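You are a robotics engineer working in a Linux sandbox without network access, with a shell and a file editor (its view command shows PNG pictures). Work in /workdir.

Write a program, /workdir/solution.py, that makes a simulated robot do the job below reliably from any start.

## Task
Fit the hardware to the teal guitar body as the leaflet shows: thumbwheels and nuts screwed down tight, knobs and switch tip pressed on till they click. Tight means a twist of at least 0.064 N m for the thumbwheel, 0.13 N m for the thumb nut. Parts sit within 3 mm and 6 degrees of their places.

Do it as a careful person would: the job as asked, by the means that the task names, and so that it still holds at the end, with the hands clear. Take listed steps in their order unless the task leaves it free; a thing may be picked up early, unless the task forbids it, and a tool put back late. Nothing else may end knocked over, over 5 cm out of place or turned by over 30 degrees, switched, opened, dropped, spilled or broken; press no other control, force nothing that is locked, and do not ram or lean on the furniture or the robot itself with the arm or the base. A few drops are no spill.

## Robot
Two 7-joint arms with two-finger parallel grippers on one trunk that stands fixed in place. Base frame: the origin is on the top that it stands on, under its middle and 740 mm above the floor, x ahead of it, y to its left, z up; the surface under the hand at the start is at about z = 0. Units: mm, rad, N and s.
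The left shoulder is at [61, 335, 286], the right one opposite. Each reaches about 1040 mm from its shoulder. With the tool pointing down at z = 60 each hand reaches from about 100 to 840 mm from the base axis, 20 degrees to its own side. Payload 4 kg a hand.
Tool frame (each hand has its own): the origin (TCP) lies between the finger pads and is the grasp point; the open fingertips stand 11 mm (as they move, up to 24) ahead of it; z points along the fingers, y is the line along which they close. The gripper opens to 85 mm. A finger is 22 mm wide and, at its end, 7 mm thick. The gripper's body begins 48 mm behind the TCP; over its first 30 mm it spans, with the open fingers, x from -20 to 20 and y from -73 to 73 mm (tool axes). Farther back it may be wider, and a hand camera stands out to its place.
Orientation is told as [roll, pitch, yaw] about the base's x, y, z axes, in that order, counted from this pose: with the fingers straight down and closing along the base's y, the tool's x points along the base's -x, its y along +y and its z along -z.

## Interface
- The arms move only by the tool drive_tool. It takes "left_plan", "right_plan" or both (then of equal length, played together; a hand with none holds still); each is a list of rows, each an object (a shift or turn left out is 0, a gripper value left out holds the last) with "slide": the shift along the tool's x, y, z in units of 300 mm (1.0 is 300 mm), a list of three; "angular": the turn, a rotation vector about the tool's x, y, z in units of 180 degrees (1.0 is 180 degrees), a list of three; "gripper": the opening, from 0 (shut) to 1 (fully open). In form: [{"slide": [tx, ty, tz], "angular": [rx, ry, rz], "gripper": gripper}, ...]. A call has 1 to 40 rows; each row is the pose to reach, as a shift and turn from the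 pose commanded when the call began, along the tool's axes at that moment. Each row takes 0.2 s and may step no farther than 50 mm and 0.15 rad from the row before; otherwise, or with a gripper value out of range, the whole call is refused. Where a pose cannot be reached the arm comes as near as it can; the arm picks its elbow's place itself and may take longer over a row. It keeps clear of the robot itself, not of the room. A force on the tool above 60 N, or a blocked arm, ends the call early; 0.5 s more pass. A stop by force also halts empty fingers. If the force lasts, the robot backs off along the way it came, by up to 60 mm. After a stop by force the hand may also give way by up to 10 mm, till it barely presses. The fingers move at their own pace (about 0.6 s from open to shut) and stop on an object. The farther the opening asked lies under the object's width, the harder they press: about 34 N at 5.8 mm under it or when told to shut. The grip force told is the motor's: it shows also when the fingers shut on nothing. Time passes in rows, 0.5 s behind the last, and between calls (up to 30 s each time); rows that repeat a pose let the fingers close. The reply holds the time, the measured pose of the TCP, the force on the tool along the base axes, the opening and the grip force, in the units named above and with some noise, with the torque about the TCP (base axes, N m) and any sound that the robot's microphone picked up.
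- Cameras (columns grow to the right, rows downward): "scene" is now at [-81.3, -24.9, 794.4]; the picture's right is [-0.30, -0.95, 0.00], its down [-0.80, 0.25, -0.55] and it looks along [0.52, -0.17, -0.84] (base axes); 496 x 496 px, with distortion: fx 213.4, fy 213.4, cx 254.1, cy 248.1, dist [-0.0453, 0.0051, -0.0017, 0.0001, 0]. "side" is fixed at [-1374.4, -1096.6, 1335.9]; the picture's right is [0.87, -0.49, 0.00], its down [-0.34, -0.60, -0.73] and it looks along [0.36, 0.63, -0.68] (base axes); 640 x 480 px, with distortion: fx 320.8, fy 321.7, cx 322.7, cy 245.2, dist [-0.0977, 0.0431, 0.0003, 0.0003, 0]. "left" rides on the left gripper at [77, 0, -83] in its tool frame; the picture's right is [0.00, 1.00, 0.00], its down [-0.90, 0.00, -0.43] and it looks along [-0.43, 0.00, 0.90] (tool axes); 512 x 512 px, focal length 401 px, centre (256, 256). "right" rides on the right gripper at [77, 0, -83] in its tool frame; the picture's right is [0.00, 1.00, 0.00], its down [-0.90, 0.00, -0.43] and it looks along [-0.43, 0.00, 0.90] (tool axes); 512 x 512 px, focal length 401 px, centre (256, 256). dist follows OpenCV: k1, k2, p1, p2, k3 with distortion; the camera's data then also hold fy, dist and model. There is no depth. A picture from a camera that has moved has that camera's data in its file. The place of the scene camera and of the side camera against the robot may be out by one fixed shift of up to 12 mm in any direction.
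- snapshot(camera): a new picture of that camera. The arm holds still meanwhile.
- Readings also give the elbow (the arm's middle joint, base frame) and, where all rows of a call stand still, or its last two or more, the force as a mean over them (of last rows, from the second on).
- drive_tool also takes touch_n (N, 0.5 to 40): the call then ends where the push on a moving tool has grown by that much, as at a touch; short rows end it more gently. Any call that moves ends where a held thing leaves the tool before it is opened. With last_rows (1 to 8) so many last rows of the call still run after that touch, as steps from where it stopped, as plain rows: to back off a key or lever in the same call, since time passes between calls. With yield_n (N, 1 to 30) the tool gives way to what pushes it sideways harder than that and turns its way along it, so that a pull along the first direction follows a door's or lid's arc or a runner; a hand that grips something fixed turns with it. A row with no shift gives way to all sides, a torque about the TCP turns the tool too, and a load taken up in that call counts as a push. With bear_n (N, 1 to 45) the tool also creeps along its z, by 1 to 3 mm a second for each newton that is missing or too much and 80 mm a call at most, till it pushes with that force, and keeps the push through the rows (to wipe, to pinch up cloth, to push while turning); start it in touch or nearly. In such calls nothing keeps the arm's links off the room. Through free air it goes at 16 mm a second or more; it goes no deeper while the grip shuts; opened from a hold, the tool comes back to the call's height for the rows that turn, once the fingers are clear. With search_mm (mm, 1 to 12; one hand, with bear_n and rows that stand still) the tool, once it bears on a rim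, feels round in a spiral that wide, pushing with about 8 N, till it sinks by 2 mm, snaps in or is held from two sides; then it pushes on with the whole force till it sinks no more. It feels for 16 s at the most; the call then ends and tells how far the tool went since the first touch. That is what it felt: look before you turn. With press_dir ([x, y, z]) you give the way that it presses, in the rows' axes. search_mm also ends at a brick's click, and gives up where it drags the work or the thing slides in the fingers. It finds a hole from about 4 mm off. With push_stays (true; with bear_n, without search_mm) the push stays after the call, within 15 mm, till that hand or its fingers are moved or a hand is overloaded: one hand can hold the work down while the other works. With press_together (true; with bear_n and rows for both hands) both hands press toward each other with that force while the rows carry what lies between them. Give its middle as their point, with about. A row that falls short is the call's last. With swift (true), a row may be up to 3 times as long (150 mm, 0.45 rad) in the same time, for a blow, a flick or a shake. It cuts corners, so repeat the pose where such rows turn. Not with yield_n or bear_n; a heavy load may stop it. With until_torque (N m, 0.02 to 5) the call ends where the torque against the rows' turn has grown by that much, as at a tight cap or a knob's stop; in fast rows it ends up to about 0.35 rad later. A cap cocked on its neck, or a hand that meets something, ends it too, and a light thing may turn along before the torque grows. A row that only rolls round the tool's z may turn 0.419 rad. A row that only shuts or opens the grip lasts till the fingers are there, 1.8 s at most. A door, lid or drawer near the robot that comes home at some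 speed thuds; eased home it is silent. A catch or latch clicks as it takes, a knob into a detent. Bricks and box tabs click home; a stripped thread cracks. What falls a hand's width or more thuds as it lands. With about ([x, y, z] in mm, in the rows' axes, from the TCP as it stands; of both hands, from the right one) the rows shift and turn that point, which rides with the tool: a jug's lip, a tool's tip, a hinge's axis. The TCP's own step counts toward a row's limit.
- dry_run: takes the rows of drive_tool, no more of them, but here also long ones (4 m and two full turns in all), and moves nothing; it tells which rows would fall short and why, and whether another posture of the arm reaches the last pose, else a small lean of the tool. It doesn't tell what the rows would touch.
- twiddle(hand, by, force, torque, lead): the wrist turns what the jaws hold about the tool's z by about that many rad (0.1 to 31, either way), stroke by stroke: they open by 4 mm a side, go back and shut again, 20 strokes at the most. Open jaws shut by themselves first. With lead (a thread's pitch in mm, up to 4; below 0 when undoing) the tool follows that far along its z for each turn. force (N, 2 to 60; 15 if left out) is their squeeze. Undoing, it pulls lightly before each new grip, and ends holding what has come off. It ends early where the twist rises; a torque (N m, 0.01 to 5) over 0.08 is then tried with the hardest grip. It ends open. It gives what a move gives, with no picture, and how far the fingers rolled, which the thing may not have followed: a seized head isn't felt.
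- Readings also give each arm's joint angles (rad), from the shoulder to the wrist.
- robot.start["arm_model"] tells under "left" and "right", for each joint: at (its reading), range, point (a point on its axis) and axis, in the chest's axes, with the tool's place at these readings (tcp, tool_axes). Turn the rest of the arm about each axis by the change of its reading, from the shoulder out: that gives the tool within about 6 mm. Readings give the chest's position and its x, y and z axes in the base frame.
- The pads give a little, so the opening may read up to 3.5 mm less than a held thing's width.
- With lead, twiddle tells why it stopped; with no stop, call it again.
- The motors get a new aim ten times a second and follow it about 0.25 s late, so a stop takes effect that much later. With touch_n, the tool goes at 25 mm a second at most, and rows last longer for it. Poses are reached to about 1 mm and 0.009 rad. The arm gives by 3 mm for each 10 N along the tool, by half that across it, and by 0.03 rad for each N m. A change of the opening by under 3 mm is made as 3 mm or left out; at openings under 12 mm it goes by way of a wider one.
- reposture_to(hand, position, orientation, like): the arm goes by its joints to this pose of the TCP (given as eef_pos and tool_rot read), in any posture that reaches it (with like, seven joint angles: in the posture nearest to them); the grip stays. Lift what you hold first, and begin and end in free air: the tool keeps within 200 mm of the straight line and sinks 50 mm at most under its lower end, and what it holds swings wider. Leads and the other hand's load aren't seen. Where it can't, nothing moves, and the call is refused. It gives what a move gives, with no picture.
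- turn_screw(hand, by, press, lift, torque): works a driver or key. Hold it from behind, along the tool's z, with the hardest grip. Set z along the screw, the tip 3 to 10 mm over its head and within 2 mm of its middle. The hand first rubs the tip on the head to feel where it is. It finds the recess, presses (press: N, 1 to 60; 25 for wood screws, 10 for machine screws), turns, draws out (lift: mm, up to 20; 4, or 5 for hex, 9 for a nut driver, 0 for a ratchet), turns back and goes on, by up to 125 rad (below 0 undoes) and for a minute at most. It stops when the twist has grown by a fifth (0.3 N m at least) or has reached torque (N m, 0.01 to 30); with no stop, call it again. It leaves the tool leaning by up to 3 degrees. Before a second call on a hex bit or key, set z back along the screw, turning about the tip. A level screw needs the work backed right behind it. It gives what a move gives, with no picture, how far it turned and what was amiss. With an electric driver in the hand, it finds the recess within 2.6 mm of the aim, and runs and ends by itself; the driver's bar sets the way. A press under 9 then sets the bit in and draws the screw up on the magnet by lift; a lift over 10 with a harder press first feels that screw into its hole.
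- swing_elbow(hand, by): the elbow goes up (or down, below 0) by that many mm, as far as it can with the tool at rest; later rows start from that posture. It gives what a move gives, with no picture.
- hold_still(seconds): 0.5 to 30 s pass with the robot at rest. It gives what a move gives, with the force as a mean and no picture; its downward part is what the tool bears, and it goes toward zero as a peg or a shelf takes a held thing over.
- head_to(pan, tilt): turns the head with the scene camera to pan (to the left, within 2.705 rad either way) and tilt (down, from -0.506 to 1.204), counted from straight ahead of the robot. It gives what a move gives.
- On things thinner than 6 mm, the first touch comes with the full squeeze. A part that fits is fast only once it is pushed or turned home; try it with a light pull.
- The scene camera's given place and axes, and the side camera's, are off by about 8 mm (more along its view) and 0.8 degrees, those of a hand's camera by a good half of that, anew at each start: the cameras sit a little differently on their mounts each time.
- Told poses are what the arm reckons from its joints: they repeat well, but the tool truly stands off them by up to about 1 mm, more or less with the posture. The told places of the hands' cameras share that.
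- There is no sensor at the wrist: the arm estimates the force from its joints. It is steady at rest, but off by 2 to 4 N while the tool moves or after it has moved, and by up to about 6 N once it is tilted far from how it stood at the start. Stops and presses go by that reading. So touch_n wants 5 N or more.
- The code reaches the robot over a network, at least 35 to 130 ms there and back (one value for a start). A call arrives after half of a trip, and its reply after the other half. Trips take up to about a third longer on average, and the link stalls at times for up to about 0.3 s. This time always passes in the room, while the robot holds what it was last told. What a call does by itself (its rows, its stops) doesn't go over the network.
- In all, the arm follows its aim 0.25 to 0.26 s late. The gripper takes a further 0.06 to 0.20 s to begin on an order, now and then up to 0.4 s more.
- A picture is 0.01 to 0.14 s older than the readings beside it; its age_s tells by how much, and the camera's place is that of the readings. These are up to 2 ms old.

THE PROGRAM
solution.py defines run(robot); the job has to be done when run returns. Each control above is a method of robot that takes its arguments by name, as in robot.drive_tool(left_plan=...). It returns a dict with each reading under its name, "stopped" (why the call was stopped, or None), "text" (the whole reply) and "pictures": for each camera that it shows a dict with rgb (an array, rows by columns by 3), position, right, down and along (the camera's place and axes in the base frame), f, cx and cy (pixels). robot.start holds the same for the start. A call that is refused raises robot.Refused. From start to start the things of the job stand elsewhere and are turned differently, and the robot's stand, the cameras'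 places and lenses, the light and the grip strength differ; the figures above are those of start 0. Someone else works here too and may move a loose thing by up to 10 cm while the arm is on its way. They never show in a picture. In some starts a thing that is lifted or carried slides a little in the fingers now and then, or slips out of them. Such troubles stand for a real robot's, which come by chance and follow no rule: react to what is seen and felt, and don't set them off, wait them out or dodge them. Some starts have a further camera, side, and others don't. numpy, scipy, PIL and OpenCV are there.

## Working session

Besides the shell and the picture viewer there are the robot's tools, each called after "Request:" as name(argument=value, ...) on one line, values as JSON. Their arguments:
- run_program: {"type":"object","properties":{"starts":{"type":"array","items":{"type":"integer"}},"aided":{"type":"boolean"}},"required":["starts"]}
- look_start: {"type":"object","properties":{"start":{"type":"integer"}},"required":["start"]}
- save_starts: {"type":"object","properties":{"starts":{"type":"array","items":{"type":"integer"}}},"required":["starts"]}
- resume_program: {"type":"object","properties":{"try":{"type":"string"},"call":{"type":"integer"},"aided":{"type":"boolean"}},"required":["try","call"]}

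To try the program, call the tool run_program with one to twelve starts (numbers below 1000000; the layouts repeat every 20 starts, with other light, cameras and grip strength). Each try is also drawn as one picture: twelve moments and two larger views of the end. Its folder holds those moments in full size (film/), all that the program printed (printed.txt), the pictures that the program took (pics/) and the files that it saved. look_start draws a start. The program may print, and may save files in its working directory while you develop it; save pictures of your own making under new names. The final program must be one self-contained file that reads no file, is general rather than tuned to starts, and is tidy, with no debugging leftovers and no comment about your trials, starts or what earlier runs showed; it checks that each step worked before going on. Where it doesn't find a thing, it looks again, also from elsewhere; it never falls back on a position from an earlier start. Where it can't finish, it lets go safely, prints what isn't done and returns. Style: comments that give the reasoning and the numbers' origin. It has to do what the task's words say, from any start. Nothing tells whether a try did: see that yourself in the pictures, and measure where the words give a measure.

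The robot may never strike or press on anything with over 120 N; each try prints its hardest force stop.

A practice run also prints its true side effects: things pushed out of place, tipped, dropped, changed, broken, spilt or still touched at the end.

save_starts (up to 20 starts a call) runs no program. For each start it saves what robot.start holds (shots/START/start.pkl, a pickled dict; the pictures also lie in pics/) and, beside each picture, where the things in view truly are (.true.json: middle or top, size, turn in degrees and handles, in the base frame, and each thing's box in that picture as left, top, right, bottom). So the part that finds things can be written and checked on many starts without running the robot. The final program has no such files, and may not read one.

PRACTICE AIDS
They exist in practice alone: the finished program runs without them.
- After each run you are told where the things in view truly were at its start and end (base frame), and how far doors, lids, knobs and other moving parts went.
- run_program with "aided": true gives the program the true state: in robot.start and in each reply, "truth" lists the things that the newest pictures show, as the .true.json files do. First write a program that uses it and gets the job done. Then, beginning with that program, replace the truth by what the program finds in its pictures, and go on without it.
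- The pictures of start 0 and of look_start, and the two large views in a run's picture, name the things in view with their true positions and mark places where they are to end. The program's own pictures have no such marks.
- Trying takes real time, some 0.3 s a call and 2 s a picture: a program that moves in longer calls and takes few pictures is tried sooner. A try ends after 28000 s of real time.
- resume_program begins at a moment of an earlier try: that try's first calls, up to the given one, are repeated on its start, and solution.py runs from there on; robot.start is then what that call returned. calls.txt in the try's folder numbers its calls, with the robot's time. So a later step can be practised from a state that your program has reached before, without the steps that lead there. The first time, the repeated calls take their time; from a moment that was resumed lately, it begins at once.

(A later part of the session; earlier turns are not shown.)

```bash
cd /workdir; ls; wc -l src/*; ls dev; ls runs | tail -30; cat dev/build.sh
```

```text
dev
pics
runs
shots
solution.py
src
start0
    91 src/a_head.py
   109 src/b_view.py
   343 src/c_arm.py
    61 src/d_room.py
   161 src/e_edges.py
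    78 src/f_body.py
   168 src/g_parts.py
   182 src/h_find.py
    70 src/i_grips.py
   363 src/j_bench.py
   467 src/k_work.py
  2093 total
ba0.npy
ba0.py
ba1.npy
ba1.py
base.py
bodies.pkl
build.sh
cal.pkl
cam.py
ds.py
ed.py
ex1.py
ex2.py
ex3.py
ex4.py
ex5.py
ex6.py
find.pkl
maps.py
mont.py
outline.py
parts0.py
posts0.py
posts1.py
pp.py
prop.pkl
rv.py
survey_main.py
t1.py
t10.py
t11.py
t12.py
t2.py
t3.py
t4.py
t5.py
t6.py
t7.py
t8.py
t9.py
t_cal.py
t_find.py
t_find2.py
t_plan.py
t_prop.py
t_prop2.py
t_room.py
t_why.py
t_x.py
tail.py
truth.pkl
v
009_start17
009_start7
010_start0
010_start1
010_start10
010_start11
010_start2
010_start3
010_start4
010_start5
010_start6
010_start7
010_start8
010_start9
011_start10
011_start12
011_start13
011_start14
011_start15
011_start16
011_start17
011_start18
011_start19
011_start8
012_start13
012_start2
012_start5
012_start8
012_start9
013_start5
#!/bin/bash
# usage: build.sh final | build.sh dev [extra python]
cd /workdir
if [ "$1" = final ]; then cat src/*.py | grep -v '# DEV$' > solution.py
else cat src/*.py dev/tail.py > solution.py; echo "$2" >> solution.py; fi
python -c "import ast;ast.parse(open('solution.py').read())" && wc -l solution.py
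```

```bash
cd /workdir; cat src/a_*.py src/b_*.py src/c_*.py
```

```text
"""Fit the hardware to the teal guitar body in the leaflet's order.

Units are mm, rad and N; places are in the base frame unless a name says otherwise.
"""
import collections
import contextlib
import copy
import functools
import itertools
import math
import re

import cv2
import numpy as np
from scipy import ndimage
from scipy.spatial.transform import Rotation

UP = np.array([0.0, 0.0, 1.0])


class Trouble(Exception):
    """A step did not work; the text says what was seen or felt."""


# ---------------------------------------------------------------- geometry

def wrap(angle, period=2 * math.pi):
    return (angle + period / 2) % period - period / 2


def unit(vector):
    return vector / np.maximum(np.linalg.norm(vector, axis=-1, keepdims=True), 1e-9)


def turn(rotation_vector):
    return Rotation.from_rotvec(rotation_vector).as_matrix()


def turn_z(angle):
    c, s = math.cos(angle), math.sin(angle)
    return np.array([[c, -s, 0.0], [s, c, 0.0], [0.0, 0.0, 1.0]])


def turn_y(angle):
    c, s = math.cos(angle), math.sin(angle)
    return np.array([[c, 0.0, s], [0.0, 1.0, 0.0], [-s, 0.0, c]])


class Pose:
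    """A place p and three axes, the columns of R. a @ b is b seen from the frame that holds a."""

    def __init__(self, p=(0.0, 0.0, 0.0), R=np.eye(3)):
        self.p = np.array(p, float)
        self.R = R

    def __matmul__(self, other):
        return Pose(self.apply(other.p), self.R @ other.R)

    def apply(self, points):
        return np.asarray(points, float) @ self.R.T + self.p

    def local(self, points):
        return (np.asarray(points, float) - self.p) @ self.R

    def inverse(self):
        return Pose(-self.p @ self.R, self.R.T)

    def shifted(self, by):
        return Pose(self.p + by, self.R)

    def towards(self, other, share):
        swing = Rotation.from_matrix(self.R.T @ other.R).as_rotvec()
        return Pose(self.p + share * (other.p - self.p), self.R @ turn(share * swing))

    def gap(self, other):
        """Distance and angle to another pose."""
        cosine = (np.trace(self.R.T @ other.R) - 1) / 2
        return np.linalg.norm(other.p - self.p), math.acos(min(1.0, max(-1.0, cosine)))

    @property
    def yaw(self):
        return math.atan2(self.R[1, 0], self.R[0, 0])


def upright(p, yaw=0.0):
    return Pose(p, turn_z(yaw))


def tool_axes(heading, lean=0.0):
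    """Fingers down and the camera towards heading; a lean above 0 lifts the camera's side."""
    return turn_z(heading) @ np.diag([1.0, -1.0, -1.0]) @ turn_y(lean)


# ---------------------------------------------------------------- pictures

CAMERA_TILT = math.atan2(0.43, 0.90)    # with this lean a hand camera looks straight down
HAND_CAMERA = Pose((77, 0, -83), turn_y(-CAMERA_TILT) @ turn_z(math.pi / 2))    # from the data sheet


class View:
    """One picture with its camera."""

    def __init__(self, picture):
        self.rgb = picture['rgb'].astype(np.float32)
        u, _, vt = np.linalg.svd(np.array([picture['right'], picture['down'], picture['along']]).T)
        self.camera = self.told = Pose(picture['position'], u @ vt)
        self.focal = np.array([picture['f'], picture.get('fy', picture['f'])])
        self.centre = np.array([picture['cx'], picture['cy']])
        self.dist = picture.get('dist')
        self.usable = np.pad(np.ones(np.subtract(self.rgb.shape[:2], 6), np.uint8), 3)
        self.grey = None        # the colour that the mat has in this camera's pictures
        self.tool = None        # the pose of the tool that carried the camera

    def remount(self, mount):
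        """mount is the shift and the turn by which the camera stands off its told place."""
        self.camera = self.told @ Pose(mount[:3], turn(mount[3:]))
        return self

    def hide(self, corners, margin=0):
        """Leave out what a convex thing with these corners covers, and a margin of so many pixels."""
        silhouette = cv2.convexHull(self.project(corners).astype(np.int32))
        cv2.fillConvexPoly(self.usable, silhouette, 0)
        cv2.polylines(self.usable, [silhouette], True, 0, 1 + 2 * margin)

    def project(self, points):
        c = self.camera.local(points)
        xy = c[..., :2] / np.maximum(c[..., 2:], 1e-3)
        if self.dist is not None:
            k1, k2, p1, p2, k3 = self.dist
            x, y = np.moveaxis(np.clip(xy, -2, 2), -1, 0)
            r = x * x + y * y
            s = 1 + r * (k1 + r * (k2 + r * k3))
            xy = np.stack([x * s + 2 * p1 * x * y + p2 * (r + 2 * x * x),
                           y * s + 2 * p2 * x * y + p1 * (r + 2 * y * y)], -1)
        return np.clip(self.centre + self.focal * xy, -1e4, 1e4)

    def colours(self, pixels):
        return sample(self.rgb, pixels)

    def shows(self, pixels):
        return sample(self.usable, pixels, cv2.INTER_NEAREST, cv2.BORDER_CONSTANT) > 0

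    def tones(self, rgb):
        """Colours against the mat's, as logarithms: how light, how warm (red over blue), how lime."""
        red, green, blue = np.moveaxis(np.log(rgb / self.grey + 0.03), -1, 0)
        return np.stack([green, red - blue, green - (red + blue) / 2], -1)

    def footprint(self):
        """The piece of the table that it shows, up to 520 mm from the camera."""
        rays = np.array([(x, y, 1) for x in (-0.64, 0.64) for y in (-0.64, 0.6)]) @ self.camera.R.T
        corners = self.camera.p + rays * np.minimum(self.camera.p[2] / np.maximum(-rays[:, 2:], 1e-3), 520)
        return Grid(corners.min(0)[:2], corners.max(0)[:2], 1)

    def directions(self):
        return directions(self.rgb, 1.3, 1.2)


def directions(picture, blur, grain):
    """The direction of the edge at each pixel, as cosine and sine of its doubled angle.

    Doubling makes dark-to-light and light-to-dark alike. The length is about 1 for any slope steeper
    than grain (levels a pixel), so that black on grey counts like white on grey."""
    picture = cv2.GaussianBlur(picture, (0, 0), blur)
    dx, dy = cv2.Sobel(picture, -1, 1, 0, scale=1 / 8), cv2.Sobel(picture, -1, 0, 1, scale=1 / 8)
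    xx, yy, xy = (cv2.transform(a * b, np.ones((1, 3))) for a, b in ((dx, dx), (dy, dy), (dx, dy)))
    return np.dstack([yy - xx, -2 * xy]) / (xx + yy + grain ** 2)[..., None]


def sample(image, pixels, how=cv2.INTER_LINEAR, border=cv2.BORDER_REPLICATE):
    """The image's values at pixels (..., 2). remap takes only 32767 a side, hence the folding."""
    flat = np.asarray(pixels, np.float32).reshape(-1, 2)
    folded = np.resize(flat, (len(flat) // 256 + 1, 256, 2))
    values = cv2.remap(image, folded, None, how, borderMode=border)
    return values.reshape((-1,) + image.shape[2:])[:len(flat)].reshape(pixels.shape[:-1] + image.shape[2:])


class Grid:
    """Square cells on a level plane; the first index runs along x."""

    def __init__(self, low, high, cell):
        self.low, self.cell = np.array(low, float), cell
        self.xy = np.stack(np.meshgrid(np.arange(low[0], high[0], cell),
                                       np.arange(low[1], high[1], cell), indexing='ij'), -1)
        self.shape = self.xy.shape[:2]

    def at(self, z):
        return np.dstack([self.xy, np.full(self.shape, float(z))])

    def pixels(self, points):
        return ((np.asarray(points)[..., :2] - self.low) / self.cell)[..., ::-1]

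    def lookup(self, values, points):
        return sample(values, self.pixels(points), cv2.INTER_NEAREST)

    def fill(self, *polygons):
        mask = np.zeros(self.shape, np.uint8)
        for polygon in polygons:
            cv2.fillPoly(mask, [np.round(self.pixels(polygon) * 16).astype(np.int32)], 1, shift=4)
        return mask


# ---------------------------------------------------------------- arms

UPPER_ARM, FOREARM, WRIST_TO_TCP = 421.0, 314.0, 309.0    # from robot.start["arm_model"]
SHOULDERS = {'left': np.array([60.0, 330.0, 286.0]), 'right': np.array([60.0, -330.0, 286.0])}
ROW_MM, ROW_RAD = 45.0, 0.135   # a tenth under the limits of one row
FULL_OPEN = 85.0
PAD_HALF = 11.0                 # half a finger's width


def tip_reach(opening):
    """How far the fingertips stand ahead of the TCP: 11 mm when open, on 57 mm parallel links."""
    return math.sqrt(57.0 ** 2 - (opening / 2 - 5.9) ** 2) - 32.8


def hand_balls(width, spare=0.0):
    """The hand as balls (x, y, z, radius) in the tool frame, for all openings from width to width + spare.

    The fingers' balls are points on their edges."""
    tip, opening = tip_reach(width), min(width + spare, FULL_OPEN)
    inner, balls = opening / 2, []
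    for side in (-1, 1):
        # A pad is 7 to 8 mm thick; 6.5 mm up its backing makes that 13 mm.
        balls += [(x, side * y, z, 1.0) for x in (-PAD_HALF, 0, PAD_HALF)
                  for y, z in ((width / 2, tip), (inner + 8, tip), (inner + 13, tip - 6.5), (inner + 14, tip - 22))]
        balls += [(0, side * (inner + 10), tip - 42, 18.0), (0, side * (38 + opening / 6), -52, 23.0)]
    balls += [(0, 0, -70, 30.0), (-34, 0, -103, 30.0), (60, 0, -105, 26.0), (85, 0, -97, 24.0), (52, 0, -160, 34.0)]
    balls += [(0, 0, -z, 47.0) for z in (112, 150, 190, 230, 270, 309)]
    return np.array(balls)


def hand_corners(opening):
    """Convex pieces, in the tool frame, that cover what the hand's camera sees of the hand."""
    tip, inner = tip_reach(opening), opening / 2
    section = ((inner - 1, tip + 2), (inner + 11, tip + 2), (inner + 17, tip - 6), (inner - 1, tip - 60),
               (inner + 45, tip - 38), (inner + 70, tip - 60))
    fingers = [[(x, side * y, z) for x in (-14, 14) for y, z in section] for side in (-1, 1)]
    return fingers + [[(x, y, -46) for x in (0, 22) for y in (-50, 50)]]


def radius_for(shoulder_angle, rise):
    """How far out the wrist is, at this rise over the shoulder, when the upper arm leans out by that angle."""
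    drop = UPPER_ARM * math.cos(shoulder_angle) - rise
    return UPPER_ARM * math.sin(shoulder_angle) + math.sqrt(max(FOREARM ** 2 - drop ** 2, 0.0))


def straight(start, goal, step=10.0):
    """Poses along the straight way, both ends included."""
    distance, angle = start.gap(goal)
    return [start.towards(goal, share) for share in np.linspace(0, 1, 2 + int(max(distance / step, angle / 0.06)))]


def paced(path):
    """Cut a finely sampled path into rows that keep within a row's limits and start and end gently."""
    gaps = [a.gap(b) for a, b in zip(path, path[1:])]
    run = np.cumsum([0.0] + [max(d / ROW_MM, a / ROW_RAD) + 1e-9 for d, a in gaps])
    if run[-1] < 0.1:
        return path[-1:]
    middles = np.arange(math.ceil(run[-1]) + 2) + 0.5
    steps = np.minimum(2, np.minimum(middles, middles[::-1]))
    places = np.interp(np.cumsum(steps) * run[-1] / steps.sum(), run, np.arange(len(path)))
    index = np.minimum(places.astype(int), len(path) - 2)
    return [path[i].towards(path[i + 1], place - i) for i, place in zip(index, places)]


class Arm:
    """One arm with its gripper and camera. aim is the pose from which the next rows count."""

    def __init__(self, robot, name):
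        self.robot, self.name = robot, name
        self.side = 1 if name == 'left' else -1
        self.shoulder = SHOULDERS[name]
        self.reply = robot.start
        self.aim = self.pose
        self.mount = np.zeros(6)    # see View.remount
        self.grey = None            # see View.tones
        self.heard_click = False
        self.parked = False
        self.load = None            # the part in the fingers
        self.held = None            # its pose in the tool's frame
        self.holding = 0.0          # the opening read when it was gripped

    # ---- readings

    def read(self, key):
        return np.array(self.reply[f'{self.name}_{key}'], float)

    @property
    def pose(self):
        axes = Rotation.from_euler('xyz', self.read('tool_rot')).as_matrix() @ np.diag([-1.0, 1.0, -1.0])
        return Pose(self.read('eef_pos'), axes)

    @property
    def width(self):
        return min(float(self.read('gripper_width')), FULL_OPEN)

    @property
    def lift(self):
        """The upward force on the tool. It has an offset, so only its changes count."""
        return self.read('contact_force')[2]

    def call(self, control, **arguments):
        """Use one of the robot's controls. Returns why it ended early, or None."""
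        try:
            self.reply = getattr(self.robot, control)(**arguments)
        except self.robot.Refused as refusal:
            raise Trouble(f'{control} was refused: {refusal}') from None
        text = self.reply['text']
        self.heard_click |= bool(re.search(r'heard:.*(snap|click)', text))
        log_call(self, control, arguments)  # DEV
        return self.reply['stopped'] or ('a row was out of reach' if 'out of reach' in text else None)

    def look(self):
        self.settle()
        view = View(self.robot.snapshot(camera=self.name)['pictures'][self.name]).remount(self.mount)
        view.tool, view.grey = self.pose, self.grey
        for corners in hand_corners(self.width):
            view.hide(view.tool.apply(corners))
        log_view(self, view)  # DEV
        return view

    def would_show(self, poses, points):
        """For each pose of the tool, the share of the points that its camera has in view past the fingers."""
        view = View(self.robot.start['pictures'][self.name])
        view.camera = HAND_CAMERA
        for corners in hand_corners(self.width):
            view.hide(corners)
        return [view.shows(view.project(pose.local(points))).mean() for pose in poses]

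    # ---- moving

    def plan(self, rows, opening=None):
        plan, before = [], np.zeros(3)
        for pose in rows:
            step = self.aim.inverse() @ pose
            angular = Rotation.from_matrix(step.R).as_rotvec()
            # Past half a turn the vector has to grow on instead of flipping over.
            before = min(angular, angular - 2 * math.pi * unit(angular), key=lambda v: np.linalg.norm(v - before))
            row = {'slide': (step.p / 300).tolist(), 'angular': (before / math.pi).tolist()}
            if opening is not None:
                row['gripper'] = min(opening / FULL_OPEN, 1.0)
            plan.append(row)
        return {f'{self.name}_plan': plan}

    def drive(self, rows, opening=None, **options):
        """Play the rows. Returns why they ended early, or None."""
        while rows:
            # Rows are given as turns from the call's first pose; beyond 2.8 rad a new call is begun.
            count = next((k for k, row in enumerate(rows[:40]) if k and self.aim.gap(row)[1] > 2.8), 40)
            batch, rows = rows[:count], rows[count:]
            stopped = self.call('drive_tool', **self.plan(batch, opening), **options)
            self.aim = batch[-1]
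            if stopped or 'bear_n' in options:
                self.settle()
                return stopped
        return None

    def settle(self):
        """Wait till the arm has stopped swaying, and count on from where it stands.

        The arm stays up to 1 mm off what is commanded; counting from the reading takes that out."""
        for _ in range(6):
            before = self.pose
            self.call('hold_still', seconds=0.5)
            if before.gap(self.pose)[0] < 0.12:
                break
        self.aim = self.pose

    def grip(self, opening):
        self.drive([self.aim], opening)

    def slide(self, goal):
        """A short, straight move through free air."""
        stopped = self.drive(paced(straight(self.aim, goal)))
        if stopped:
            raise Trouble(f'the {self.name} arm was stopped: {stopped}')

    def approach(self, goal, rises):
        """Come down over goal in stages, ending at the last of the rises.

        Each stop is off to the side by a steady part and by about 0.3 mm of chance. Going by the
        mean of all stops takes out the one without chasing the other."""
        for count, rise in enumerate(rises, 2):
            self.slide(goal.shifted(rise * UP))
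            self.aim = self.aim.shifted((self.pose.p - self.aim.p) / count)

    def feel(self, *poses, step=1.5):
        """Go slowly through these poses or to the first touch. Returns how far above the last the tool ends."""
        rows = [row for start, goal in zip((self.aim, *poses), poses) for row in straight(start, goal, step)[1:]]
        # The force reading is off by up to 4 N on the move, so 7 N is the lightest sure touch.
        self.drive(rows, touch_n=7)
        return self.pose.p[2] - poses[-1].p[2]

    def push(self, force, **options):
        """Bear straight down."""
        return self.drive([self.aim] * 5, bear_n=force, press_dir=(-self.aim.R[2]).tolist(), **options)

    def ease(self, unloaded):
        """Take the push off, or the hand would jump down on opening. The arm gives 0.3 mm a newton."""
        for _ in range(3):
            if self.lift - unloaded > 3:
                self.drive(straight(self.aim, self.aim.shifted(UP * 0.3 * (self.lift - unloaded - 1)), 3)[1:])
                self.settle()

    def can_follow(self, rows):
        """Ask the robot. dry_run takes only 40 rows, but long ones, so the rows are thinned out."""
        every = math.ceil(len(rows) / 40)
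        try:
            text = self.robot.dry_run(**self.plan(rows[::-every][::-1]))['text']
            if 'every row is in reach' not in text: log('   dry run:', text[:200].replace('\n', ' / '))  # DEV
            return 'every row is in reach' in text
        except self.robot.Refused:
            return False

    def raise_elbow(self):
        """The arm picks its elbow's place itself. All planning here assumes that it stands up."""
        if abs(self.read('joint angles')[2]) > 0.9 and self.read('joint angles')[1] > 0:
            self.call('swing_elbow', hand=self.name, by=300)
            self.settle()
        _, shoulder, twist, *_ = self.read('joint angles')
        if (abs(twist) > 1.3 or shoulder < -0.1) and self.aim.p[2] > 250:
            # The shoulder has flipped over; the way back leads through the upright upper arm.
            _, azimuth, _, _, _, roll = self.polar(self.aim)
            goal = self.from_polar([radius_for(0, 330), azimuth, 307, 0, 0, np.clip(roll, -2, 2)])
            angles = Rotation.from_matrix(goal.R @ np.diag([-1.0, 1.0, -1.0])).as_euler('xyz')
            with contextlib.suppress(Trouble):
                self.call('reposture_to', hand=self.name, position=goal.p.tolist(), orientation=angles.tolist(),
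                          like=self.joints_for(goal))
                self.settle()

    # ---- a rough model of the arm, for choosing poses and ways

    def elbow_for(self, pose):
        """The wrist's middle, and the elbow's place when it stands straight above the line to it."""
        wrist = pose.p - WRIST_TO_TCP * pose.R[:, 2]
        offset = wrist - self.shoulder
        distance, radius = math.hypot(*offset), max(math.hypot(*offset[:2]), 1e-6)
        cosine = (UPPER_ARM ** 2 + distance ** 2 - FOREARM ** 2) / (2 * UPPER_ARM * distance)
        rise = math.atan2(offset[2], radius) + math.acos(min(1.0, cosine))
        return wrist, self.shoulder + UPPER_ARM * np.append(offset[:2] / radius * math.cos(rise), math.sin(rise))

    def joints_for(self, pose):
        """The joint angles for a pose with the elbow up."""
        wrist, elbow = self.elbow_for(pose)
        azimuth = math.atan2(wrist[1] - self.shoulder[1], wrist[0] - self.shoulder[0])
        out, across, _ = turn_z(azimuth).T
        upper, fore, (x, y, z) = (elbow - self.shoulder) / UPPER_ARM, unit(wrist - elbow), pose.R.T
        twist = math.atan2(z @ across, z @ (fore[2] * out - (fore @ out) * UP))
        return [-self.side * azimuth, math.atan2(upper @ out, upper[2]), 0.0, math.acos(min(1.0, upper @ fore)),
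                self.side * twist, math.acos(min(1.0, fore @ z)), -self.side * math.atan2(fore @ y, fore @ x)]

    def strain(self, pose):
        """0 for a comfortable pose, more near joint limits and singular postures, infinite beyond."""
        distance = math.hypot(*(pose.p - WRIST_TO_TCP * pose.R[:, 2] - self.shoulder))
        # The elbow's range allows 244 to 735 mm from shoulder to wrist.
        if not 252 < distance < 724:
            return math.inf
        swing, shoulder, _, _, twist, bend, roll = self.joints_for(pose)
        if abs(swing) > 2.4 or shoulder < 0.05 or abs(twist) > 2 or bend > 1.92 or abs(roll) > 2.65:
            return math.inf
        return (max(0.0, 290 - distance) / 60 + max(0.0, distance - 680) / 60 + 8 * max(0.0, 0.22 - shoulder)
                + 3 * max(0.0, 0.45 - bend) + 0.1 * abs(roll) + 1.5 * max(0.0, abs(roll) - 1.9))

    def polar(self, pose):
        """A pose as the arm sees it: the wrist's radius and azimuth about the shoulder, the TCP's
        height, and the tool's tilt (two values) and roll against the arm's upright plane."""
        offset = pose.p - WRIST_TO_TCP * pose.R[:, 2] - self.shoulder
        azimuth = math.atan2(offset[1], offset[0])
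        axes = turn_z(-azimuth) @ pose.R
        across = math.hypot(axes[0, 2], axes[1, 2])
        tilt = np.array([axes[1, 2], -axes[0, 2], 0.0]) * math.atan2(across, -axes[2, 2]) / max(across, 1e-9)
        level = turn(-tilt) @ axes
        roll = math.atan2(level[1, 0], level[0, 0])
        # Of roll's values a turn apart, the one that the last joint has.
        last_joint = -self.side * self.joints_for(pose)[6]
        return np.array([math.hypot(*offset[:2]), azimuth, pose.p[2], *tilt[:2], last_joint + wrap(roll - last_joint)])

    def from_polar(self, polar):
        radius, azimuth, z, tilt_x, tilt_y, roll = polar
        axes = turn_z(azimuth) @ turn([tilt_x, tilt_y, 0.0]) @ tool_axes(roll)
        p = self.shoulder + turn_z(azimuth)[:, 0] * radius + WRIST_TO_TCP * axes[:, 2]
        return Pose([p[0], p[1], z], axes)

    def routes(self, goal):
        """Ways to goal, the lowest first, each as three paths: up, across and down.

        A swing round the shoulder rolls the way that the last joint allows, not the shortest way,
        and keeps the upper arm leaning out, since upright it is singular and may flip over. Its
        different radii give a choice of ways past the mast."""
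        def raised(pose):
            while pose.p[2] < height - 0.1:
                higher = pose.shifted(UP * min(20, height - pose.p[2]))
                if self.strain(higher) > self.strain(pose) + 0.5 and self.strain(higher) > 1.5:
                    break
                pose = higher
            return pose

        def aloft(polar, radius):
            rise = height + WRIST_TO_TCP * math.cos(math.hypot(*polar[3:5])) - self.shoulder[2]
            least = max(radius_for(0.22, rise), math.sqrt(max(265 ** 2 - rise ** 2, 0.0)))
            return np.r_[min(max(radius, least), math.sqrt(max(722 ** 2 - rise ** 2, 0.0))), polar[1], height, polar[3:]]

        top = max(self.aim.p[2], goal.p[2])
        for height in [top] + [z for z in (top + 35, 130, 210, 310, 380) if z > top + 20]:
            leave, arrive = raised(self.aim), raised(goal)
            up, down = straight(self.aim, leave), straight(arrive, goal)
            start, end = self.polar(leave), self.polar(arrive)
            last_joint = -self.side * self.read('joint angles')[6]
            start[5] = last_joint + wrap(start[5] - last_joint)
            across = straight(leave, arrive)
            worst = max(self.strain(leave), self.strain(arrive)) + 0.5
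            if abs(end[5] - start[5]) + abs(end[1] - start[1]) < 3 and max(map(self.strain, across)) < worst:
                yield up, across, down
            for radii in [(start[0], end[0])] + [(radius, radius) for radius in (end[0], start[0], 450, 350, 550)]:
                corners = [aloft(start, start[0]), aloft(start, radii[0]), aloft(end, radii[1]), aloft(end, end[0])]
                swing = [self.from_polar(a + share * (b - a)) for a, b in zip(corners, corners[1:])
                         for share in np.linspace(0, 1, 2 + int(np.abs((b - a) / [15, 0.03, 15, 0.08, 0.08, 0.1]).max()))]
                yield up, straight(leave, swing[0]) + swing + straight(swing[-1], arrive), down

    def balls(self, poses, hand):
        """Hand, forearm and upper arm as balls in the base frame: their centres for each pose, and their radii."""
        wrists, elbows = np.moveaxis([self.elbow_for(pose) for pose in poses], 1, 0)
        links = [wrists + (elbows - wrists) * k / 4 for k in (1, 2, 3, 4)]
        links += [elbows + (self.shoulder - elbows) * k / 5 for k in (1, 2)]
        hands = np.array([pose.apply(hand[:, :3]) for pose in poses])
        return np.hstack([hands, np.stack(links, 1)]), np.r_[hand[:, 3], np.full(6, 60.0)]

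    def hand(self):
        """The hand as it is now, with what it holds, as balls in the tool frame."""
        balls = hand_balls(self.width)
        if self.load is None:
            return balls
        points = self.held.apply(self.load.kind.corners)
        return np.vstack([balls, np.column_stack([points, np.ones(len(points))])])

    def rods(self, pose, elbow):
        wrist = pose.p - WRIST_TO_TCP * pose.R[:, 2]
        return [Rod(self.shoulder, elbow, 60), Rod(elbow, wrist, 60), Rod(wrist, pose.p, 100)]

    def parking(self, azimuth=1.2):
        """A pose out to its own side and above everything."""
        return self.from_polar([470, self.side * azimuth, 330, 0, 0, 0])
```

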